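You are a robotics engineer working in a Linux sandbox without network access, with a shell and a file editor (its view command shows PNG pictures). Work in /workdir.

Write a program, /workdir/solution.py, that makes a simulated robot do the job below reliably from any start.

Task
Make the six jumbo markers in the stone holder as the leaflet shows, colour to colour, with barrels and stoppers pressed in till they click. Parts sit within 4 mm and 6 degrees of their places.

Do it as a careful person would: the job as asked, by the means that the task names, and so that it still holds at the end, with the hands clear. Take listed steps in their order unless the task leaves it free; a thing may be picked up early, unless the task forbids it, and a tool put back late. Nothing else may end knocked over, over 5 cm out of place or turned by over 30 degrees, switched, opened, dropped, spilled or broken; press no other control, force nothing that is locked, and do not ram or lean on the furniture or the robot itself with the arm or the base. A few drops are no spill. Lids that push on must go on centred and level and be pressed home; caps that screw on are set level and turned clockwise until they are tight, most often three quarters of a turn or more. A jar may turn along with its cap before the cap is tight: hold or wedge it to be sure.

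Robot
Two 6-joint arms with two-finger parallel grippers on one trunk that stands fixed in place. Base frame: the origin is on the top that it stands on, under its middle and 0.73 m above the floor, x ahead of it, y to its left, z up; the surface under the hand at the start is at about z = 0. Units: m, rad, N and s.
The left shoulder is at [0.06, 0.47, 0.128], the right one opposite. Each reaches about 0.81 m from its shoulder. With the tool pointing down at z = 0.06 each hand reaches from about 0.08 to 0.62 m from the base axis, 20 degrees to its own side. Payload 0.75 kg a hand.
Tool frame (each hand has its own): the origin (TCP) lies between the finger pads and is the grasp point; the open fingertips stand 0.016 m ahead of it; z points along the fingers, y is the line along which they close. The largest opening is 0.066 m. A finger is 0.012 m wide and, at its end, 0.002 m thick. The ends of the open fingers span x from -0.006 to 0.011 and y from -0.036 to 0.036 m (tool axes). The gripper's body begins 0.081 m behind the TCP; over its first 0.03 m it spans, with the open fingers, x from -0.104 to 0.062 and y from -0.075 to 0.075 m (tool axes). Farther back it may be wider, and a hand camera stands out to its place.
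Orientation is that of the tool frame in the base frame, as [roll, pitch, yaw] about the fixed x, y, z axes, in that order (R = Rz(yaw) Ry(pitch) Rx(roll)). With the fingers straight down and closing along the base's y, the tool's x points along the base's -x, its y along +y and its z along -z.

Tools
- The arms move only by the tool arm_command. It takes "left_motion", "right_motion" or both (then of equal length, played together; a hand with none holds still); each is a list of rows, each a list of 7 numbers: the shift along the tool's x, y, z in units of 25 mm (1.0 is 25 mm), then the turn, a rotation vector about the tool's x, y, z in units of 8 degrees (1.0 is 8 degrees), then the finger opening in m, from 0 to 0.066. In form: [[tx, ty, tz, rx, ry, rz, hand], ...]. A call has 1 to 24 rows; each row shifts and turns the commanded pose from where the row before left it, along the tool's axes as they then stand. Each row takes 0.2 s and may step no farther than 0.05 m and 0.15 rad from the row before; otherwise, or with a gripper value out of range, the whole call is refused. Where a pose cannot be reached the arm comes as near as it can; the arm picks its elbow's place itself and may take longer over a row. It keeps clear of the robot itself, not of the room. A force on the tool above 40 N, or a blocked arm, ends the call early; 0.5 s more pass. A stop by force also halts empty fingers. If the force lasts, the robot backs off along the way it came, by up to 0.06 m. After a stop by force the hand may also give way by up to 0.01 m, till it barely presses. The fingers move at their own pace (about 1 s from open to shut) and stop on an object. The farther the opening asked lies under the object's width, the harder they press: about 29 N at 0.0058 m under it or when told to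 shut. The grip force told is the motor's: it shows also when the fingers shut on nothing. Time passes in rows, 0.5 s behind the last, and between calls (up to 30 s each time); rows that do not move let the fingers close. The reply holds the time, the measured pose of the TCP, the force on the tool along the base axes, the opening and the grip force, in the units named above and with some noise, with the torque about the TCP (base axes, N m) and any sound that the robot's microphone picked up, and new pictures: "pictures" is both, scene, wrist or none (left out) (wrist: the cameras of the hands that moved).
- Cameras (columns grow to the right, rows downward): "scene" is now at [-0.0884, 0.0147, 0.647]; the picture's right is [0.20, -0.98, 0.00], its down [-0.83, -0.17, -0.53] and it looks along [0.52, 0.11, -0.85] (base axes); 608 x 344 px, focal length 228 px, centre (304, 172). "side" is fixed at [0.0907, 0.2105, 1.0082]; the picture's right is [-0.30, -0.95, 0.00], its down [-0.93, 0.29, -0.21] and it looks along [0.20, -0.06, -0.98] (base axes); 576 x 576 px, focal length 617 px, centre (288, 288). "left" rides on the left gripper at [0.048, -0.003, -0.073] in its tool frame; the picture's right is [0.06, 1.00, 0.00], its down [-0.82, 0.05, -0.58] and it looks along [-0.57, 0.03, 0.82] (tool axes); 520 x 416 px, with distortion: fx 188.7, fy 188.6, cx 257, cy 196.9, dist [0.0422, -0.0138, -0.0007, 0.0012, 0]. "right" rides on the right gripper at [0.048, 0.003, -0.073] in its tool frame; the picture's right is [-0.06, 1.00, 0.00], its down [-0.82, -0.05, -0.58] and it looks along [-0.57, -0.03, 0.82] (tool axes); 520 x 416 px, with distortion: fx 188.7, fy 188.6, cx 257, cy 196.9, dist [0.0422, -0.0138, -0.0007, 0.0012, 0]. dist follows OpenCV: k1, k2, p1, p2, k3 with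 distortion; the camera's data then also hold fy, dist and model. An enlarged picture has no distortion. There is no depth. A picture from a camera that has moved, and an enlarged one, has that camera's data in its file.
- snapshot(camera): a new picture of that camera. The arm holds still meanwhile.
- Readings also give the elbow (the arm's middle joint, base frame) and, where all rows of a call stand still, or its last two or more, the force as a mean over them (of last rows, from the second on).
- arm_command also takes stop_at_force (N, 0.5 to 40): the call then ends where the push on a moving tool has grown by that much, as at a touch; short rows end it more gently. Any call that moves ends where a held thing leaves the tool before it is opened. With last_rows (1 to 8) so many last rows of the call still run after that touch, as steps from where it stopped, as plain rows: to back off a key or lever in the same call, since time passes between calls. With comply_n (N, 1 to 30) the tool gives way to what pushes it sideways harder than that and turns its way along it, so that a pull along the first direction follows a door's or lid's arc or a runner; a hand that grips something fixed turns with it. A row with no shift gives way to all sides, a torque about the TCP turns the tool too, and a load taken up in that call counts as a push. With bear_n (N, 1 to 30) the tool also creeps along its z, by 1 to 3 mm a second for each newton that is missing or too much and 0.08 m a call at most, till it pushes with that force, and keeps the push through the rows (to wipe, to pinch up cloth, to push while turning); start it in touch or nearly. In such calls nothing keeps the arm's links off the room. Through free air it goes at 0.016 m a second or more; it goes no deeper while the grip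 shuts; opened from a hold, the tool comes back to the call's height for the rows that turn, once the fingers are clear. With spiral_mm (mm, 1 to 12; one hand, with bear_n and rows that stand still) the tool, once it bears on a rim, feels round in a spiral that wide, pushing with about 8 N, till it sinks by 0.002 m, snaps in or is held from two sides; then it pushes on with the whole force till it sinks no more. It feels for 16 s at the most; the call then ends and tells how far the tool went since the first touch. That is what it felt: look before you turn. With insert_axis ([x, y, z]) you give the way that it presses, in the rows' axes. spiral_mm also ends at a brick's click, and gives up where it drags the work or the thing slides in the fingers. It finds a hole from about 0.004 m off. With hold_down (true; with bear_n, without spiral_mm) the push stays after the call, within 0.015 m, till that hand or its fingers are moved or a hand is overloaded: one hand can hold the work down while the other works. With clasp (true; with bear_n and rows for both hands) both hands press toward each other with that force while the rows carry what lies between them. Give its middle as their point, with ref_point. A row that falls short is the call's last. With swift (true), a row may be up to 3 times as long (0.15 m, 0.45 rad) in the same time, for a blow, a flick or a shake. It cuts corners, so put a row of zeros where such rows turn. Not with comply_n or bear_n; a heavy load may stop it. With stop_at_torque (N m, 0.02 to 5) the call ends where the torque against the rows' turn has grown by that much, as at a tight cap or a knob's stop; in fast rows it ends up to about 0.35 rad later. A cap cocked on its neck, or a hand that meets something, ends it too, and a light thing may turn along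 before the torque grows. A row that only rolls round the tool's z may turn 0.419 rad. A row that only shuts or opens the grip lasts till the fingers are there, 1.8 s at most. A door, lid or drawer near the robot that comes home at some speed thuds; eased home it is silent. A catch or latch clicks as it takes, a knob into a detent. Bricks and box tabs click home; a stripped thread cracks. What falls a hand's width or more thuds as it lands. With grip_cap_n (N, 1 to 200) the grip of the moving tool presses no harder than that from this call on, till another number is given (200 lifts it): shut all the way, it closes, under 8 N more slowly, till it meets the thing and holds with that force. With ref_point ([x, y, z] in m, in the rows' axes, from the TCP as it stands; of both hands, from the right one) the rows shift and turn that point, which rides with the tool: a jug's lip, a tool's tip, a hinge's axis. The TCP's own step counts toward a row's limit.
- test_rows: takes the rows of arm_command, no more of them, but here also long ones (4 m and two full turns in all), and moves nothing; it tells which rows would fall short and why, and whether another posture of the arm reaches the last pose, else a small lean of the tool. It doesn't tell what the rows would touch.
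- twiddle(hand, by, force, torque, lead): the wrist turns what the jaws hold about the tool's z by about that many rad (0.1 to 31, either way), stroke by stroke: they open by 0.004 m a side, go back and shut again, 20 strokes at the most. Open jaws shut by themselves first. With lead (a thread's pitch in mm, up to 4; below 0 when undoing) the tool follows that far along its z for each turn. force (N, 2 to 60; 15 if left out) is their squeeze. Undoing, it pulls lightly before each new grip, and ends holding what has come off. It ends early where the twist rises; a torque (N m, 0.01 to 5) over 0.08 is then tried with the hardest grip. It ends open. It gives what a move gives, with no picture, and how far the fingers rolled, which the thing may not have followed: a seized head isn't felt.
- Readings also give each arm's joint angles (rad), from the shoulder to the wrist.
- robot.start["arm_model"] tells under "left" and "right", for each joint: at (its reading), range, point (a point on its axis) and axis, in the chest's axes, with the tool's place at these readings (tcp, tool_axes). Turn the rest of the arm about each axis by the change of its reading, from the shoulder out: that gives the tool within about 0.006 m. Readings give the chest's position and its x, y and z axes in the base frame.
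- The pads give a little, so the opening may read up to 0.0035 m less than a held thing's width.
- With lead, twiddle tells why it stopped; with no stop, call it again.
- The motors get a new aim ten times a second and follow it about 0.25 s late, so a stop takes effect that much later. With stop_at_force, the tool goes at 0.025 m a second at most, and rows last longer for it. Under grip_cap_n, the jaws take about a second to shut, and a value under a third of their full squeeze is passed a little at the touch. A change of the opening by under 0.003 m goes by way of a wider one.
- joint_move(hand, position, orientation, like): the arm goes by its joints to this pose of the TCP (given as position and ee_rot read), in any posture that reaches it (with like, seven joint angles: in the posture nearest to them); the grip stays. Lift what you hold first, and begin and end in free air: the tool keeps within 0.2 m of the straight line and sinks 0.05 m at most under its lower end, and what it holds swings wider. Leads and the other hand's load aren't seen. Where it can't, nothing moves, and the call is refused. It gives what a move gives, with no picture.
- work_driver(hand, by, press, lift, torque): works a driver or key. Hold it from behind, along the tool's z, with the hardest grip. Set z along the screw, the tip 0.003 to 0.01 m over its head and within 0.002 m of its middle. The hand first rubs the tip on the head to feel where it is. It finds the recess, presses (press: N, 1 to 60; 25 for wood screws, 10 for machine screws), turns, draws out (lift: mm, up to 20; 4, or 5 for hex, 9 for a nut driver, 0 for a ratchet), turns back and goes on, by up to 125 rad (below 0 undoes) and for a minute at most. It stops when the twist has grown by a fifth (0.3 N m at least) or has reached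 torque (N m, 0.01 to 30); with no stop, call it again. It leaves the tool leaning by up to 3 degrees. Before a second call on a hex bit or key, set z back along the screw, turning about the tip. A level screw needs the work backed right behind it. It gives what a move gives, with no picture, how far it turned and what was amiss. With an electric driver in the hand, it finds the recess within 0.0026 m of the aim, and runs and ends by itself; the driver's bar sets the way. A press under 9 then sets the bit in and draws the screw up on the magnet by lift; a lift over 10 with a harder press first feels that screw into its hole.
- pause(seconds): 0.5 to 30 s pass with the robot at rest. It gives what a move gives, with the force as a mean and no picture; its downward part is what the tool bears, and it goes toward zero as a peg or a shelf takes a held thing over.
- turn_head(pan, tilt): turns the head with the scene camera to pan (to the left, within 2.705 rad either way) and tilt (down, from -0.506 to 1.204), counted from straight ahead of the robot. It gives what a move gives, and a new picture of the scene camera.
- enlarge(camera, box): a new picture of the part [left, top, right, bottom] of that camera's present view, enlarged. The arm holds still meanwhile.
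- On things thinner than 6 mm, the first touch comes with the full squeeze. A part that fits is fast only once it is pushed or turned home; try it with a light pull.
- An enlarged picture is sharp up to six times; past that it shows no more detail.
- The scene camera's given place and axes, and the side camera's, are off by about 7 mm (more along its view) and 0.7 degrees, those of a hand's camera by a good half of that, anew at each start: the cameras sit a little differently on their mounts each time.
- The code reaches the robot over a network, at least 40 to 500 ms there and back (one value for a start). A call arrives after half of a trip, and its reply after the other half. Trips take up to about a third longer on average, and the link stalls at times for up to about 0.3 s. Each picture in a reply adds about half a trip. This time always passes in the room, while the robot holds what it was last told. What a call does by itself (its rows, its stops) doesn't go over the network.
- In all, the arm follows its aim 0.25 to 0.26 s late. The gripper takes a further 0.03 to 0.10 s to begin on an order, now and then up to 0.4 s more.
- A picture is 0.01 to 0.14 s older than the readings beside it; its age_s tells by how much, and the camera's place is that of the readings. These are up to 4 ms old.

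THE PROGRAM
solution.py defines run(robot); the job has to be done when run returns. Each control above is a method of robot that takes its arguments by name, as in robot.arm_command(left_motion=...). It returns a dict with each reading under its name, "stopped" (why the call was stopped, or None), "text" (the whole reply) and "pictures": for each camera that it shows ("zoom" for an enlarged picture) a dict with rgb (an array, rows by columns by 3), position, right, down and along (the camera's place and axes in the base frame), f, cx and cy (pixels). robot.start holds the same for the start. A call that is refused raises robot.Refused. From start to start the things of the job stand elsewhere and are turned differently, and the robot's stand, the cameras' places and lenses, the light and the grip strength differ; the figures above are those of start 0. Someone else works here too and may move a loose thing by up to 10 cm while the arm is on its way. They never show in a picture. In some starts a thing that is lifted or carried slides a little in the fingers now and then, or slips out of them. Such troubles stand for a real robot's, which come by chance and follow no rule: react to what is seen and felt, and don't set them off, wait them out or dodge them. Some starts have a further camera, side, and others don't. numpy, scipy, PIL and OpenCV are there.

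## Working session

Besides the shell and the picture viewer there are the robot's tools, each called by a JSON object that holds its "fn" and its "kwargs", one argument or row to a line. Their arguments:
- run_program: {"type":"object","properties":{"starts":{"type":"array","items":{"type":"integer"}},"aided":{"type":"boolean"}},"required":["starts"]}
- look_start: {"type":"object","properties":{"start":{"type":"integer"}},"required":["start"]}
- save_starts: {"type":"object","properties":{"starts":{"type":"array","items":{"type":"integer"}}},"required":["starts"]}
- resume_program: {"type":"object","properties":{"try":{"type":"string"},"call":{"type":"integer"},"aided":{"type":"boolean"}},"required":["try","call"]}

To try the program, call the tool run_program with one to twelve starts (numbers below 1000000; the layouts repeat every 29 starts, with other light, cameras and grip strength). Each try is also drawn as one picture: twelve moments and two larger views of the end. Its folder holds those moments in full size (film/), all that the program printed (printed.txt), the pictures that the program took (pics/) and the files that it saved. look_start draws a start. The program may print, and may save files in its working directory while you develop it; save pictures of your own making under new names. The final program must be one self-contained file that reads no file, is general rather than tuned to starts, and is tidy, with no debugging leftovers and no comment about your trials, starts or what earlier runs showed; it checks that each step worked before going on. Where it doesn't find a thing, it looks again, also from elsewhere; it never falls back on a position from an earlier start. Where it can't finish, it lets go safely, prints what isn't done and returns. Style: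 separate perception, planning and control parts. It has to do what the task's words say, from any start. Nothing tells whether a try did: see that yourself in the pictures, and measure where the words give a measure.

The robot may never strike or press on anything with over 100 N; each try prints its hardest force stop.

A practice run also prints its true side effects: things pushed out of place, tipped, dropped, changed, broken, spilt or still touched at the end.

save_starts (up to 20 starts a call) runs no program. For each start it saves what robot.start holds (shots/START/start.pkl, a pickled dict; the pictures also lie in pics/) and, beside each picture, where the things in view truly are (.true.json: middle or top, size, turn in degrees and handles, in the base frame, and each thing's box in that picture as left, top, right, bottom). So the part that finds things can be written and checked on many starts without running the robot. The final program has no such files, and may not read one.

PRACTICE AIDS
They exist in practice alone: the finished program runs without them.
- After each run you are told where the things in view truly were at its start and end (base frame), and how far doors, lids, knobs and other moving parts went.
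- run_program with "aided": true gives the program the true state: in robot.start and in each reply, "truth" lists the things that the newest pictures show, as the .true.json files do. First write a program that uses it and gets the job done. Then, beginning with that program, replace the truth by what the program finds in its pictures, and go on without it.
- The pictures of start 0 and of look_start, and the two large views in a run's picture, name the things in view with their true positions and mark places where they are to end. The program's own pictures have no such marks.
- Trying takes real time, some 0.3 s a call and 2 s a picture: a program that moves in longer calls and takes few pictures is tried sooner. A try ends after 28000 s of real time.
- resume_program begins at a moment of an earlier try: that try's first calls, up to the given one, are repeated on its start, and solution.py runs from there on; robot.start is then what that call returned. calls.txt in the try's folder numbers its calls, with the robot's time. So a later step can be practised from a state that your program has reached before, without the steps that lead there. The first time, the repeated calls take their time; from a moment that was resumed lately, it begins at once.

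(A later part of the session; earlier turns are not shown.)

```bash
cd /workdir; python3 -c "import matplotlib; print(matplotlib.__version__)"; cat > dev/an1.py <<'EOF'
import pickle,numpy as np
np.set_printoptions(precision=1,suppress=True,linewidth=200)
a=pickle.load(open('runs/008_start0/hyst.pkl','rb')); b=pickle.load(open('runs/008_start5/hyst.pkl','rb'))
for i in range(len(a['left'])):
    print('%5.0f'%a['left'][i,1],' | '.join(' '.join('%5.1f'%v for v in (x[i,1]-x[i,2:8])) for x in (a['left'],a['right'],b['left'],b['right'])))
EOF
python3 dev/an1.py
```

```text
    0   2.0 -15.5   5.4   2.0  -0.9  -1.4 |   1.7  11.5 -12.5   1.3  -2.0  -2.8 |   4.2 -13.2   3.8   1.6  -2.6  -0.3 |  -3.1  12.0 -11.6   8.5   1.6  -9.6
    3   0.4 -13.3   4.6   5.2   1.7  -1.7 |  -1.9  10.3  -9.0   5.4   4.7  -3.6 |   1.6 -10.8   1.8   5.0   1.9  -0.8 |   0.4  10.4  -9.3   9.8   0.8  -6.7
    6   2.8  -8.2   4.2   2.1   1.0   2.5 |   2.7   9.3  -5.4  -0.0   4.1   2.3 |   0.0  -8.3   5.6   6.0   2.7  -3.0 |  -0.2   7.8  -4.9   9.9   1.1  -6.4
    9   1.2  -5.8   6.0   4.0   1.9   0.8 |   3.5  11.5  -2.1   3.6   5.7  -0.3 |  -0.2  -4.8   4.9   7.7  -0.0  -4.2 |   0.2  11.0  -2.8   7.8   3.9  -7.9
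   12  -1.8  -3.2   4.1   7.9   3.2  -4.1 |   0.1  11.4  -1.3   7.8   0.1  -4.4 |   1.3  -0.9   6.3   9.0  -1.3  -2.0 |  -0.1  13.5  -1.2  12.1   5.9 -11.9
   15  -1.4   0.9   3.1  10.7   6.2  -3.5 |  -2.3  12.4   2.3  12.2   1.7 -10.4 |   2.8   2.5   4.4   4.4  -0.6  -1.7 |   2.4  11.1  -0.4   5.4   5.6   0.5
   18   1.4   3.1   0.5   4.7   4.7   0.5 |   1.1  14.3   1.0   3.5   5.4  -5.1 |   2.4   5.4  -0.1   8.6   5.0  -2.5 |   1.9   7.9   1.4   7.9  -0.9  -2.9
   21   0.1   6.7  -1.3   7.4   9.0  -1.4 |   1.2  10.1   2.5   7.3   2.2  -6.3 |   2.0   5.6   3.4   7.8  -1.5  -3.0 |  -0.2  11.2  -0.0  12.4   2.4  -7.8
   24   1.3   8.8   1.5   5.3   4.4  -0.9 |   4.7  11.9   2.0  -2.0  -0.1   7.7 |   1.3   7.6   2.3   9.4   1.6  -2.0 |   2.0  12.5   0.3   7.2   5.2  -7.8
   27   2.9   8.0   3.6   2.9   3.2   3.0 |   0.7  11.3   3.3   8.3   1.4  -3.9 |   3.6   7.5   2.7   5.6  -0.4   0.2 |   4.8   9.8   3.3   2.3   1.1   0.7
   30   5.3   9.4   3.1   1.0   3.5   5.5 |   1.6   8.8   2.5   6.0   2.1  -2.1 |   3.3   6.7   1.4   3.7  -1.1   1.9 |   0.4  10.3   3.9   8.6   2.2  -6.8
   27   0.8   5.4   1.3   4.1  -1.7  -1.6 |  -0.2   5.2   0.2  -0.6  -2.9  -1.8 |  -0.3   2.4  -1.2   0.9  -5.1  -1.7 |  -4.3   7.7  -2.2   9.2  -1.1 -13.8
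   24  -2.4   2.3  -1.5   2.6  -4.9  -3.6 |  -4.2   2.6  -3.4   6.2   3.0  -9.2 |  -2.1  -1.0  -3.7  -0.9  -3.4  -2.0 |  -2.8   4.1  -4.1   2.6  -3.7  -7.9
   21  -2.8  -1.0  -3.5   3.0  -1.9  -1.7 |  -3.5  -1.1  -6.6   4.7   1.5  -6.6 |  -3.4  -3.4  -6.3  -3.3  -6.4  -3.7 |  -3.8   2.0  -8.3   5.6  -5.9  -7.1
   18  -5.4  -2.8  -8.0   2.4   4.3  -5.1 |  -2.5  -3.0 -10.4   1.1   1.1  -3.0 |  -4.0  -6.6  -6.5   1.2  -6.3  -5.7 |  -4.0  -1.2  -9.9   7.5  -7.3  -9.1
   15  -3.4  -5.7  -9.9   1.6   1.0  -3.4 |  -5.5  -5.9 -12.5   2.1  -2.2  -3.5 |  -6.8 -10.7  -1.5   5.1  -9.5  -8.6 |  -4.6  -3.7 -10.2   3.5   2.4  -7.3
   12  -1.3  -8.8  -6.7  -2.8  -2.2   1.0 |  -0.4  -6.2 -14.0  -4.4  -3.5   5.5 |  -5.7 -12.9  -3.6   5.2  -7.4  -3.3 |  -6.4  -6.4 -12.4   8.4  -1.0 -10.2
    9  -4.5 -11.0  -8.1   3.3   0.2  -3.4 |  -3.3  -7.7 -14.7  -3.3  -0.5   3.3 |  -3.5 -15.1  -6.1   0.8  -0.7  -1.6 |  -5.3  -9.3 -11.9   6.0   0.3  -7.5
    6  -5.1 -13.0  -8.4   1.7  -0.5  -4.8 |  -3.7  -5.2 -10.6   3.7   2.9  -3.2 |  -4.0 -14.1  -8.2   0.6  -1.6  -1.6 |  -5.4  -9.8 -10.7   2.3  -1.5  -4.1
    3  -6.3 -16.5  -9.6   4.3  -2.9  -4.8 |  -2.4  -7.4 -12.5   1.5  -0.1  -1.5 |  -1.0 -14.8  -8.8  -3.3  -4.3   3.3 |  -5.6  -8.6 -10.7   4.4  -2.6  -9.8
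    0  -4.1 -14.0 -10.5   2.0  -1.5  -1.4 |   2.0  -6.9 -12.5  -7.1  -1.6   7.4 |  -1.2 -17.7  -6.3  -7.1  -6.0   5.2 |  -2.7  -7.7 -10.4  -1.3   1.1  -0.1
   -3  -4.0 -10.7  -6.7   2.9   3.4  -2.5 |   2.1  -4.6 -14.6  -6.6   7.2   8.6 |  -4.2 -16.6  -9.2  -0.8  -4.2   2.5 |  -3.9 -10.3  -7.9   1.2  -4.8  -2.0
   -6  -3.4 -14.4  -3.3  -0.3  -2.3  -0.2 |  -0.2  -7.0 -16.0   2.1   3.0  -6.1 |  -4.7 -18.8  -2.6   0.4  -7.6  -1.9 |  -0.9  -9.6  -9.3  -3.1  -4.1   1.7
   -9   2.4 -14.1  -8.3  -5.0  -1.5   5.6 |  -2.5  -8.7 -13.3   1.6  -1.0  -7.8 |  -2.7 -17.1  -4.1  -1.2  -5.6   0.9 |   0.4  -9.5  -8.9  -4.3  -5.4   2.5
  -12  -2.3 -15.6  -6.7   2.8  -3.5  -4.1 |  -4.8  -4.4 -15.2   3.1   4.6 -10.3 |  -2.1 -16.2  -6.2  -1.2  -3.3   1.5 |  -2.1 -10.1  -7.2   5.8  -2.4  -7.7
  -15  -2.6 -14.1 -10.2  -2.3   4.6  -0.2 |  -5.1  -6.1 -17.3   2.4   1.7 -10.3 |  -0.8 -17.3  -6.5  -5.2  -4.0   2.8 |  -5.1  -7.2 -10.1   6.0   0.5 -12.3
  -18  -0.4 -13.8 -12.1  -1.5   1.3   0.7 |  -6.5  -7.0 -17.2   6.9   0.9  -6.9 |  -3.5 -17.1  -6.9   1.6  -3.4  -0.1 |  -5.1  -9.5 -13.1   5.6  -1.0 -11.6
  -21  -1.4 -15.8  -9.2  -1.0  -1.3  -0.5 |  -3.4  -7.6 -14.3  -4.1  -1.3   2.8 |  -4.2 -18.0  -3.3   0.6  -6.0  -2.1 |  -0.4  -8.2 -13.7  -1.5  -1.3  -0.1
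  -24  -2.1 -15.9  -6.8   1.1  -3.4  -1.3 |  -5.1  -2.9 -17.4   3.9   2.4  -7.3 |  -1.7 -15.7  -7.0  -0.6  -1.3   2.3 |  -2.3  -7.9 -15.1  -0.8   1.0  -1.9
  -27  -2.4 -13.3  -8.0  -0.8   0.4  -1.8 |  -3.3  -6.4 -13.0   0.3  -2.1  -0.7 |   0.1 -16.8  -7.2  -4.3  -5.9   4.9 |  -1.3  -4.6 -12.6  -2.6   4.7   0.7
  -30  -1.9 -13.9  -9.1  -0.6   0.4  -0.8 |  -2.2  -2.2 -15.6  -3.3   8.7   2.8 |  -2.1 -15.3  -4.8   3.0  -2.4  -2.9 |  -2.6  -6.7 -13.1   6.3   1.4 -10.4
  -27   1.3 -10.7  -5.5  -1.3   3.5   2.4 |  -0.7   1.1 -12.2   5.9  10.7  -5.2 |   0.4 -11.6  -1.3   1.1  -2.8   1.3 |  -0.1  -3.1  -8.4   9.7   2.1  -8.0
  -24   4.3  -7.4  -2.2  -0.6   6.7   6.4 |   2.2   4.2 -10.0   0.0  12.2   3.4 |   3.5  -8.8   2.6   2.3  -0.6   4.4 |   2.5   0.1  -6.1  10.1   4.4  -5.8
  -21   5.5  -3.4  -0.4  -0.7   5.7   6.8 |  -1.0   7.5  -8.1   9.4   8.6  -5.8 |   4.5  -4.2   4.5   2.2   1.6   4.4 |  -0.6   2.6  -5.0   2.4   5.6   3.4
  -18   2.5  -1.2  -0.5   2.5   7.4   1.8 |  -2.7  10.3  -4.6   9.4   6.1  -6.5 |   1.8  -1.6   6.6   6.9   2.7  -0.2 |   1.1   6.0  -2.9   8.8   3.6  -7.9
  -15   1.1   1.4   2.6   5.3   8.5  -0.9 |   0.7  12.9  -3.7   1.6   4.3  -2.4 |   0.2   1.3   3.8  10.0   3.4  -3.0 |   2.7   9.3  -5.5   5.4   7.8  -0.6
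  -12   3.1   4.4   2.3   2.0   4.6   2.7 |  -1.1  10.0  -0.6   8.7   1.9  -8.3 |   2.9   5.3   3.0   4.9   8.0  -0.1 |   0.6  12.0  -6.7   7.3  10.1  -4.7
   -9  -0.2   7.4  -2.3   7.1  10.1  -1.0 |   2.9  13.0  -4.2   0.2   6.5   6.0 |   3.0   7.8   3.9   5.3   4.4  -1.0 |   2.1   8.9  -3.6   9.0   0.9  -5.7
   -6   3.6   6.8   1.4   0.9   7.0   2.7 |   2.1   9.1  -1.0   3.8  -0.9   1.9 |   3.3   7.1   3.8   3.2   6.2  -0.7 |   0.6  10.5  -2.0  12.1   5.5  -9.7
   -3   2.6   6.5   2.7   1.1   3.8   1.6 |   1.3  11.1   1.5   4.8   1.4  -0.1 |   0.7   7.5   1.7   7.6   7.8  -5.2 |   3.3  11.9  -3.0  -1.8   5.1   4.1
    0   1.5  10.0  -6.4   3.6  10.4  -0.7 |   4.2  11.0  -2.4  -2.3   7.4   1.7 |  -1.2   7.5   3.6   8.3   3.8  -5.5 |   1.2  10.2  -0.8   6.9   3.5  -2.5
    3   0.9   8.3  -2.2   8.6   5.9  -2.9 |   6.2  12.3  -1.3  -0.8   6.9   7.4 |   1.1   6.9   6.5   5.9   2.6  -3.5 |   4.4  12.3  -4.6   0.0   9.3   0.1
    6   1.9   8.1  -0.0   4.7   8.0  -4.1 |   1.3  12.7  -3.8   5.3   8.1  -2.5 |   1.5   5.7   4.9   5.0   1.4  -4.9 |   2.1  12.8  -2.3   8.7   9.5  -6.9
    9   2.0   8.6   1.4   7.2   8.0   0.1 |   5.3  10.3   0.0   3.4   1.8   3.0 |   2.2   9.6  -0.3   7.9   6.7   0.7 |   2.3   8.7  -1.3  10.2   5.6  -6.1
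   12   3.4   9.3   2.1   4.6   6.7   0.5 |   1.2  14.2  -8.3   7.7   8.3  -4.2 |   4.0   6.5   3.7   5.0   2.8   4.3 |   3.7  10.0   0.9   4.6   8.3  -4.4
   15   5.1   8.0   3.0   2.8   9.2   3.5 |   3.5  13.3  -5.0   0.7   9.2  -1.8 |   3.1   5.8   4.5   6.8   0.8   2.2 |   3.8   9.9   0.8   5.6  -0.4   1.4
   18   2.0   7.7   2.8   4.6   2.9   1.1 |   0.4  13.2  -5.1   6.3   8.4  -4.3 |   2.2   6.2   4.2   5.3   1.9   1.6 |  -0.2  10.8  -2.7   8.8   5.3  -4.3
   21   0.4   7.4   5.4   5.2   3.7  -3.0 |  -0.0  11.2  -5.8   7.0   1.3  -4.8 |   3.7   4.4   6.0   4.2  -1.0   2.0 |   2.7  11.4  -2.9   3.3   9.3  -5.1
   24   3.2   8.6   2.2   1.6   5.9   1.6 |  -0.2  10.9  -2.5  10.7   3.4  -6.8 |   3.1   6.5   2.8   7.2   3.3   1.6 |   2.4  10.9  -1.9   8.1   7.9  -6.4
   27   0.6  10.5   0.8   6.5   7.6  -1.5 |  -0.7  10.6  -2.4   5.0   7.8   0.6 |   3.0   7.2   3.6   5.2   3.0   1.9 |   1.8   7.9   1.4  10.1  -0.3  -6.3
   30   1.8   8.2   2.7   4.5   8.3  -2.0 |   0.4   7.0  -4.4   3.7   3.7   1.7 |   2.8   5.1   5.0   4.8   4.0  -0.7 |  -0.8  11.1  -4.0  13.8   6.2 -10.5
   30   1.1   8.6  -0.1   5.1   8.5  -1.1 |   0.2   6.0  -3.8   3.7   2.2   1.4 |   2.8   5.5   3.9   4.9   4.8  -0.7 |  -1.0  10.2  -3.0  13.8   4.1 -10.8
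   30   1.2   8.8  -1.0   5.0   9.3  -0.9 |   0.2   6.0  -3.8   3.7   2.2   1.4 |   2.7   4.4   5.0   4.4   2.8   0.3 |  -0.8  10.3  -3.8  13.7   4.8 -10.5
   30   1.0   8.3  -0.8   5.1   8.6  -1.2 |   0.0   5.7  -3.5   3.8   2.2   1.2 |   2.8   5.0   3.8   4.4   3.3   0.4 |  -1.3  10.4  -5.0  14.0   5.9 -11.2
   30   1.2   8.1  -1.2   5.0   9.2  -0.9 |   0.0   5.7  -3.5   3.8   2.2   1.2 |   2.6   5.1   3.0   4.5   4.0   0.1 |  -1.3  10.4  -5.2  14.0   6.2 -11.2
   30   1.0   8.2  -1.7   5.1   9.6  -1.2 |   0.0   5.7  -3.5   3.8   2.2   1.2 |   2.5   4.3   3.8   4.4   2.0   0.0 |  -1.4  10.7  -6.3  14.1   6.9 -11.3
   30   1.1   8.4  -2.6   5.0  10.3  -1.0 |  -0.4   5.6  -3.4   4.1   2.2   0.7 |   2.7   4.0   2.9   4.3   3.3   0.3 |  -1.4   9.6  -4.7  13.9   4.4 -11.2
   30   0.8   7.3  -1.5   5.4   8.3  -2.5 |  -0.4   5.6  -3.4   4.1   2.2   0.7 |   2.5   4.1   2.4   4.4   3.6   0.1 |  -1.1   9.4  -4.8  13.7   4.8 -10.9
   30   0.8   7.2  -2.1   5.4   9.0  -2.5 |  -0.4   5.6  -3.4   4.1   2.2   0.7 |   2.3   3.3   3.1   4.8   1.7  -1.3 |  -1.1   9.3  -5.1  13.7   5.1 -10.9
   10  -2.4 -12.6  -6.3  -1.0  -6.8  -6.6 |  -0.8 -10.6 -15.7  -5.4  -0.4   1.7 |  -3.5 -14.3 -10.8   2.8  -2.7  -6.8 |  -6.1  -9.9 -10.7   8.2  -5.2 -15.8
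   10  -2.1 -11.9  -6.0  -1.1  -5.8  -6.3 |  -0.4 -10.7 -13.9  -7.0  -1.2   4.8 |  -2.4 -13.6  -8.5   2.4  -3.8  -5.5 |  -6.1  -7.6 -11.3  10.5  -0.9 -16.4
   10  -1.5 -11.3  -6.3  -1.3  -5.1  -5.6 |  -1.3 -10.5 -13.5  -4.3  -0.8   1.5 |  -2.3 -12.7  -8.7   2.4  -2.4  -5.5 |  -5.9  -7.1 -11.2  10.4  -0.5 -16.1
   20  -0.5  -1.4   2.6   7.7   8.2  -3.6 |  -0.1  -0.1  -6.7   7.1  10.3   0.4 |   1.1  -2.6   0.6  10.0   6.3   0.4 |  -0.5   2.7  -1.6  17.5   7.4 -12.4
   20  -0.6  -1.0   1.4   7.7   9.0  -3.7 |   0.3   0.3  -7.9   4.1  11.1   1.1 |   1.8  -2.6   1.4   5.6   3.7  -0.9 |  -0.6   3.0  -2.7  17.6   8.1 -12.6
   20  -0.7  -0.6   0.6   7.7   9.4  -3.8 |   0.2   0.8  -8.4   4.2  11.2   0.9 |   1.7  -2.2   0.5   5.6   4.1  -1.0 |  -0.7   3.3  -3.7  17.7   8.8 -12.7
   30  -1.1   9.0   2.2  11.2   7.8  -4.9 |   1.6  10.5  -4.5   3.3  10.3   3.4 |   1.2   5.5   7.8   9.7   2.5  -0.5 |   1.8  11.0   1.5  12.3   3.7  -7.3
   30  -1.4   8.1   0.7  11.2   8.2  -5.2 |   1.5  10.3  -6.3   0.5  10.4   5.1 |   0.7   5.1   7.4  10.5   1.4  -3.3 |   1.7  10.8   1.1  12.3   3.4  -7.4
   30  -1.2   8.3  -0.2  11.1   8.9  -5.0 |   1.1  10.1  -6.5   1.4   9.8   3.3 |   0.4   4.4   8.0  10.5  -0.5  -3.6 |  -1.4  10.4   0.4  12.9   2.6 -12.2
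    0   0.8 -11.6 -13.8  -1.9  -0.6   1.2 |  -3.9  -7.9 -14.4  -3.0  -1.7  -4.7 |  -0.2 -16.3 -10.7  -2.5  -3.0  -2.5 |  -6.5  -9.3  -8.6   8.2  -8.1 -14.0
    0   0.2 -11.2 -12.6  -0.4   0.8  -0.0 |  -3.8  -6.9 -12.9  -3.2  -0.2  -2.7 |   0.3 -15.2  -9.8  -2.6  -2.9  -2.0 |  -6.0  -9.2  -7.6   7.1  -4.3 -10.3
    0   0.5 -10.2 -13.4  -0.5   2.6   0.2 |  -3.7  -7.8 -10.1   1.3  -3.0  -3.3 |   0.3 -15.0  -9.0  -2.7  -3.0  -1.9 |  -5.8  -9.2  -6.6   6.9  -5.3  -9.9
  -30   3.6 -11.9 -15.8  -4.5   4.3   6.0 |  -4.2  -9.3 -10.0  -1.3  -5.9  -0.1 |  -1.6 -15.5  -9.5  -1.1  -6.7  -2.8 |  -9.1  -5.8 -16.9  11.8   1.2 -17.6
  -30   4.0 -12.2  -9.8  -4.7   1.6   8.2 |  -3.9  -5.7  -9.9  -0.1  -0.5  -0.3 |  -2.0 -14.7  -6.4   0.7  -5.6  -3.2 |  -8.6  -5.4 -16.1  12.4   1.1 -16.1
  -30   4.1 -11.4  -9.9  -4.9   3.0   8.3 |  -3.9  -5.6  -9.4  -0.1  -1.1  -0.3 |  -1.9 -15.1  -4.5   0.6  -7.0  -3.1 |  -8.7  -5.5 -14.7  12.5  -0.2 -16.3
  -30   3.9 -11.2  -9.5  -4.8   2.4   8.1 |  -3.6  -4.8 -10.1  -0.5   0.8   0.1 |  -1.8 -13.9  -5.5   0.5  -5.2  -3.1 |  -8.6  -4.9 -14.8  12.3   1.3 -16.2
  -30   4.0 -10.5 -10.0  -5.0   4.1   8.2 |  -3.6  -4.8 -10.4  -0.5   1.1   0.1 |  -1.8 -14.3  -3.7   0.5  -6.6  -3.0 |  -8.5  -5.2 -13.2  12.2  -0.0 -16.0
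  -30   4.2 -11.6  -7.4  -6.1   1.6  10.7 |  -2.9  -3.8 -11.6  -2.6   3.3   2.0 |  -1.2 -12.7  -4.9   0.1  -5.0  -2.4 |  -9.3  -4.3 -13.9  12.9   1.8 -17.2
  -30   3.8 -10.8  -7.9  -4.8   3.5   9.6 |  -2.6  -3.9 -10.8  -2.8   2.6   2.4 |  -1.2 -12.7  -3.9   0.1  -6.0  -2.3 |  -9.2  -4.7 -12.6  12.7   0.8 -17.0
  -30   4.3 -10.4  -6.8  -5.1   1.9  10.3 |  -2.9  -4.9  -9.1  -2.6   1.9   2.0 |  -0.7 -12.3  -4.3  -1.4  -4.1  -1.3 |  -9.6  -3.5 -14.1  15.8   3.1 -19.6
   30   2.8   9.3   4.5   8.4   5.0   3.7 |  -0.5  14.8  -4.5  11.8  11.9  -5.7 |   0.8   7.7   7.2   8.1   3.9   4.6 |  -1.6  10.8   1.2  12.0   6.3  -4.7
   30   3.4   8.2   4.1   6.5   3.6   3.2 |  -0.8  13.0  -5.5  11.8  10.8  -6.1 |   0.8   7.6   5.1   7.0   5.1   5.1 |  -1.9   9.8  -0.9  11.4   7.3  -5.4
   30   3.3   8.5   3.0   6.6   4.3   3.1 |  -0.7  13.1  -6.4  11.7  11.5  -5.9 |   0.8   6.7   5.6   6.9   3.5   5.0 |  -1.7   9.7  -1.0  10.5   6.6  -3.8
   30   3.1   8.6   2.2   6.6   5.0   2.8 |  -0.9  12.6  -6.4  11.8  11.1  -6.2 |   0.7   7.1   4.5   6.9   4.2   4.9 |  -1.8  10.0  -2.0  10.5   7.3  -3.9
   30   3.6   7.7   2.8   6.4   3.4   3.4 |  -0.8  13.3  -7.2  11.7  11.2  -6.1 |   0.6   5.4   7.1   6.6   1.4   5.9 |  -1.9   9.6  -2.0  10.6   7.6  -4.1
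   30   3.5   8.1   1.7   6.4   4.2   3.3 |  -0.8  13.3  -7.5  11.7  11.5  -6.1 |   0.5   5.7   5.7   6.6   2.4   5.8 |  -1.7   8.7  -1.3  10.4   5.8  -3.9
   30   3.5   8.0   1.4   6.4   4.5   3.4 |  -0.9  12.6  -6.8  11.7   9.4  -6.2 |   0.6   5.9   4.8   6.5   3.2   6.0 |  -2.0   8.8  -1.8  10.6   6.2  -4.2
   30   2.9   7.2   2.2   7.7   2.5   2.2 |  -0.9  12.5  -7.3  11.7  10.1  -6.1 |   1.3   5.2   5.3   5.5   1.3   6.1 |  -1.7   9.2  -3.2  10.3   7.3  -3.7Traceback (most recent call last):
  File "<string>", line 1, in <module>
    import matplotlib; print(matplotlib.__version__)
    ^^^^^^^^^^^^^^^^^
ModuleNotFoundError: No module named 'matplotlib'
```

```bash
cd /workdir; cat > dev/an1.py <<'EOF'
import pickle,numpy as np
np.set_printoptions(precision=1,suppress=True,linewidth=200)
a=pickle.load(open('runs/008_start0/hyst.pkl','rb')); b=pickle.load(open('runs/008_start5/hyst.pkl','rb'))
for i in list(range(0,60,2))+list(range(60,len(a['left']),2)):
    print('%5.0f'%a['left'][i,1],' | '.join(' '.join('%5.1f'%v for v in (x[i,1]-x[i,8:14])) for x in (a['left'],a['right'],b['left'],b['right'])))
for x in (a['left'],a['right'],b['left'],b['right']):
    d=x[:,2:8]-x[:,8:14]; print(d.mean(0),d.std(0))
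EOF
python3 dev/an1.py
```

```text
    0   2.4 -15.1   4.4   3.0  -1.1  -2.8 |   2.3   9.7 -12.8   2.1  -1.5  -2.9 |   4.2 -14.2   3.9   3.0  -2.3  -0.8 |  -2.9  11.8 -13.7   6.9   4.4  -9.6
    6   3.4  -8.1   3.4   3.0  -0.1   2.2 |   1.3   8.7  -4.8   4.1   4.5  -1.9 |  -0.8  -6.2   2.9   8.0   5.7  -4.8 |  -0.9   7.8  -5.7  10.9   1.4  -8.6
   12  -1.6  -2.1   2.4   7.0   3.9  -2.8 |   0.3   9.7  -0.8   9.1  -0.5  -4.9 |   0.2  -0.2   3.9  10.0   0.7  -4.8 |   0.1  13.8  -2.7   9.9   7.4  -9.6
   18   1.4   3.9  -1.6   4.0   5.9   0.2 |   1.3  13.7   0.2   2.1   4.5  -3.9 |   2.2   5.8  -0.1   9.0   5.7  -3.8 |   1.1   6.8   1.3   8.9  -0.6  -3.6
   24   1.4   8.9   0.4   5.0   4.9   0.2 |   5.3  11.7   3.2  -1.9  -0.5   7.1 |   1.2   8.8  -0.1   8.0   2.7  -0.8 |   1.1  12.8   0.3   6.9   5.4  -6.6
   30   4.4   8.9   5.4   2.0   0.9   5.2 |   2.3   8.7   3.2   6.1   2.5  -0.9 |   2.2   7.8   0.9   4.0  -1.3   1.2 |  -0.9  10.8   2.3  10.9   4.4  -8.6
   24  -3.6   2.9  -2.6   3.0  -5.1  -4.8 |  -3.7   2.7  -3.8   3.1   3.5  -4.9 |  -1.8  -0.2  -5.1   0.0  -2.3  -2.8 |  -3.9   4.8  -4.7   4.9  -1.6 -11.6
   18  -5.6  -3.1  -8.6   4.0   2.9  -5.8 |  -2.7  -3.3  -9.8   1.1   0.5  -1.9 |  -4.8  -6.2  -7.1   1.0  -5.3  -3.8 |  -2.9  -1.2 -10.7   5.9  -7.6  -8.6
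   12  -1.6  -9.1  -7.6  -2.0  -1.1   1.2 |   0.3  -7.3 -14.8  -3.9  -3.5   4.1 |  -4.8 -12.2  -5.1   5.0  -6.3  -4.8 |  -4.9  -7.2 -13.7   6.9   0.4  -9.6
    6  -3.6 -13.1  -8.6   1.0  -0.1  -1.8 |  -2.7  -5.3 -11.8   3.1   4.5  -1.9 |  -3.8 -15.2  -9.1   1.0  -1.3   0.2 |  -5.9 -10.2 -12.7   2.9   0.4  -3.6
    0  -4.6 -14.1 -12.6   3.0  -1.1  -2.8 |   2.3  -7.3 -12.8  -6.9  -1.5   8.1 |  -2.8 -17.2  -8.1  -5.0  -5.3   2.2 |  -2.9  -7.2 -11.7  -0.1   1.4  -0.6
   -6  -3.6 -13.1  -4.6  -1.0  -0.1   0.2 |  -0.7  -6.3 -16.8   1.1   4.5  -4.9 |  -5.8 -18.2  -3.1   1.0  -6.3  -3.8 |  -1.9 -10.2 -10.7  -3.1  -1.6   2.4
  -12  -0.6 -15.1  -7.6   2.0  -3.1  -2.8 |  -4.7  -5.3 -13.8   2.1   5.5  -9.9 |  -2.8 -15.2  -8.1  -2.0  -3.3   1.2 |  -2.9 -10.2  -7.7   6.9  -2.6  -9.6
  -18  -1.6 -14.1 -13.6  -1.0   1.9   0.2 |  -6.7  -8.3 -16.8   6.1  -0.5  -6.9 |  -3.8 -18.2  -8.1   1.0  -2.3   0.2 |  -5.9 -10.2 -13.7   5.9  -1.6 -11.6
  -24  -2.6 -15.1  -6.6   0.0  -2.1  -0.8 |  -4.7  -3.3 -16.8   0.1   2.5  -3.9 |  -0.8 -15.2  -7.1  -1.0  -1.3   1.2 |  -2.9  -9.2 -16.7  -1.1   1.4  -1.6
  -30  -1.6 -14.1  -9.6   0.0  -0.1  -0.8 |  -1.7  -2.3 -15.8  -3.9   8.5   4.1 |  -3.8 -16.2  -5.1   3.0  -2.3  -2.8 |  -3.9  -8.2 -13.7   6.9   2.4 -11.6
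  -24   4.4  -6.1  -3.6   0.0   5.9   5.2 |   2.3   3.7  -9.8  -0.9  12.5   3.1 |   2.2  -8.2   0.9   4.0  -0.3   3.2 |   2.1  -0.2  -7.7  10.9   5.4  -7.6
  -18   3.4  -0.1  -0.6   3.0   8.9   2.2 |  -3.7   9.7  -3.8  10.1   6.5  -6.9 |   1.2  -0.2   5.9   6.0   2.7   0.2 |   0.1   5.8  -4.7  11.9   5.4  -9.6
  -12   2.4   3.9   3.4   4.0   3.9   1.2 |  -0.7   9.7  -1.8   9.1   3.5  -7.9 |   2.2   5.8   2.9   4.0   8.7  -0.8 |   0.1  11.8  -7.7   6.9  11.4  -3.6
   -6   3.4   7.9   0.4   3.0   6.9   2.2 |   3.3   8.7  -0.8   3.1  -0.5   3.1 |   3.2   6.8   1.9   3.0   7.7  -1.8 |   1.1   8.8  -1.7  10.9   5.4  -8.6
    0   0.4  10.9  -5.6   3.0   8.9  -0.8 |   4.3   9.7  -1.8   0.1   5.5  -0.9 |  -1.8   6.8   2.9   9.0   4.7  -5.8 |   0.1   9.8  -0.7   8.9   6.4  -5.6
    6   3.4   7.9   0.4   4.0   7.9  -3.8 |   1.3  12.7  -2.8   3.1   7.5   0.1 |   1.2   5.8   1.9   4.0   3.7  -3.8 |   3.1  12.8  -1.7   7.9  10.4  -4.6
   12   3.4  10.9   1.4   5.0   8.9   1.2 |   2.3  13.7  -7.8   7.1   8.5  -2.9 |   3.2   6.8   1.9   7.0   4.7   2.2 |   2.1   9.8  -1.7   6.9   9.4  -7.6
   18   1.4   7.9   1.4   6.0   2.9  -1.8 |   1.3  12.7  -4.8   6.1   9.5  -3.9 |   2.2   5.8   2.9   6.0   1.7   1.2 |  -0.9  10.8  -3.7   8.9   6.4  -5.6
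   24   1.4   8.9   0.4   3.0   4.9  -0.8 |   0.3  11.7  -2.8  12.1   3.5  -6.9 |   3.2   8.8  -0.1   8.0   5.7   0.2 |   1.1   9.8  -1.7   7.9   7.4  -6.6
   30   0.4   8.9   1.4   6.0   9.9  -1.8 |   0.3   6.7  -4.8   4.1   3.5   1.1 |   2.2   5.8   2.9   4.0   4.7   1.2 |  -0.9  10.8  -4.7  13.9   6.4 -10.6
   30   0.4   8.9  -1.6   6.0   9.9  -1.8 |   0.3   6.7  -4.8   4.1   3.5   1.1 |   2.2   5.8   2.9   4.0   4.7   1.2 |  -0.9  10.8  -4.7  13.9   6.4 -10.6
   30   0.4   8.9  -1.6   6.0   9.9  -1.8 |   0.3   4.7  -3.8   4.1   2.5   1.1 |   2.2   5.8   0.9   4.0   4.7   1.2 |  -0.9  10.8  -5.7  13.9   6.4 -10.6
   30   0.4   7.9  -1.6   6.0   9.9  -1.8 |   0.3   4.7  -3.8   4.1   2.5   1.1 |   2.2   3.8   0.9   4.0   4.7   1.2 |  -0.9  10.8  -5.7  13.9   6.4 -10.6
   30   0.4   7.9  -3.6   6.0   9.9  -1.8 |   0.3   4.7  -3.8   4.1   2.5   1.1 |   2.2   3.8   0.9   4.0   3.7   1.2 |  -0.9  10.8  -5.7  13.9   6.4 -10.6
   10  -1.6 -11.1  -6.6   0.0  -5.1  -6.8 |  -1.7 -11.3 -12.8  -5.9  -0.5   2.1 |  -3.8 -14.2 -10.1   3.0  -2.3  -4.8 |  -6.9  -8.2 -11.7  11.9   0.4 -16.6
   20  -0.6  -1.1   2.4  10.0   7.9  -4.8 |   1.3   0.7  -6.8   6.1   9.5   2.1 |   1.2  -2.2  -0.1  11.0   5.7  -1.8 |  -0.9   1.8  -3.7  16.9  10.4 -10.6
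   20  -0.6  -1.1   0.4  10.0   7.9  -4.8 |   1.3   0.7  -6.8   4.1   9.5   2.1 |   1.2  -2.2  -0.1   6.0   5.7  -1.8 |  -0.9   1.8  -3.7  16.9  10.4 -10.6
   30  -0.6   8.9  -0.6  11.0   7.9  -5.8 |   0.3  10.7  -4.8   2.1  10.5   3.1 |   0.2   5.8   5.9   9.0   1.7  -1.8 |   0.1  10.8  -0.7  12.9   4.4  -7.6
    0   0.4 -12.1 -14.6   0.0   0.9  -0.8 |  -2.7  -7.3 -13.8  -2.9  -1.5  -2.9 |   0.2 -15.2 -11.1  -2.0  -2.3  -3.8 |  -6.9  -9.2  -9.7   6.9  -7.6 -14.6
    0   0.4 -10.1 -14.6   0.0   1.9   1.2 |  -2.7  -7.3 -10.8   0.1  -1.5  -0.9 |   0.2 -15.2 -10.1  -2.0  -2.3  -2.8 |  -6.9  -9.2  -7.7   8.9  -2.6 -10.6
  -30   3.4 -12.1 -11.6  -6.0   1.9   7.2 |  -3.7  -6.3 -10.8   0.1   1.5   0.1 |  -1.8 -14.2  -6.1   0.0  -6.3  -0.8 |  -8.9  -6.2 -16.7  13.9   2.4 -16.6
  -30   3.4 -11.1  -9.6  -6.0   1.9   7.2 |  -3.7  -6.3  -8.8   0.1   1.5   0.1 |  -1.8 -14.2  -6.1   0.0  -4.3  -0.8 |  -8.9  -6.2 -15.7  13.9   2.4 -18.6
  -30   3.4 -11.1  -9.6  -6.0   1.9   7.2 |  -3.7  -4.3  -8.8   0.1   1.5   0.1 |  -1.8 -12.2  -5.1   0.0  -4.3  -0.8 |  -8.9  -4.2 -15.7  13.9   2.4 -18.6
  -30   3.4 -11.1  -7.6  -4.0   1.9   7.2 |  -3.7  -4.3  -8.8   0.1   1.5   0.1 |  -1.8 -12.2  -5.1   0.0  -4.3  -0.8 |  -8.9  -4.2 -13.7  13.9   2.4 -18.6
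   30   2.4   8.9   3.4   7.0   3.9   3.2 |  -0.7  11.7  -4.8  11.1  10.5  -5.9 |   0.2   7.8   5.9   7.0   3.7   5.2 |  -2.9   8.8  -0.7  12.9   8.4  -5.6
   30   2.4   7.9   3.4   7.0   3.9   3.2 |  -0.7  11.7  -6.8  11.1  10.5  -5.9 |   0.2   5.8   4.9   7.0   3.7   5.2 |  -2.9   8.8  -2.7  12.9   8.4  -5.6
   30   2.4   7.9   1.4   7.0   2.9   3.2 |  -0.7  11.7  -6.8  11.1  10.5  -5.9 |   0.2   5.8   4.9   7.0   3.7   5.2 |  -2.9   8.8  -2.7  12.9   8.4  -5.6
   30   2.4   7.9   1.4   7.0   2.9   3.2 |  -0.7  11.7  -6.8  11.1  10.5  -5.9 |   0.2   5.8   2.9   6.0   3.7   5.2 |  -2.9   8.8  -2.7  12.9   6.4  -5.6
[-0.2  0.4 -0.7  0.4  0.1 -0.4] [0.7 0.6 1.  0.9 1.1 1.2]
[ 0.1 -0.4  0.2 -0.   0.2  0.3] [0.8 0.7 0.9 1.5 0.9 1.6]
[-0.4  0.4 -1.2  0.1  0.9 -0. ] [0.6 0.7 1.  0.9 0.9 1.3]
[-0.4 -0.3 -0.9  0.5  1.2 -0.4] [0.7 0.7 0.9 1.3 1.1 1.5]
```

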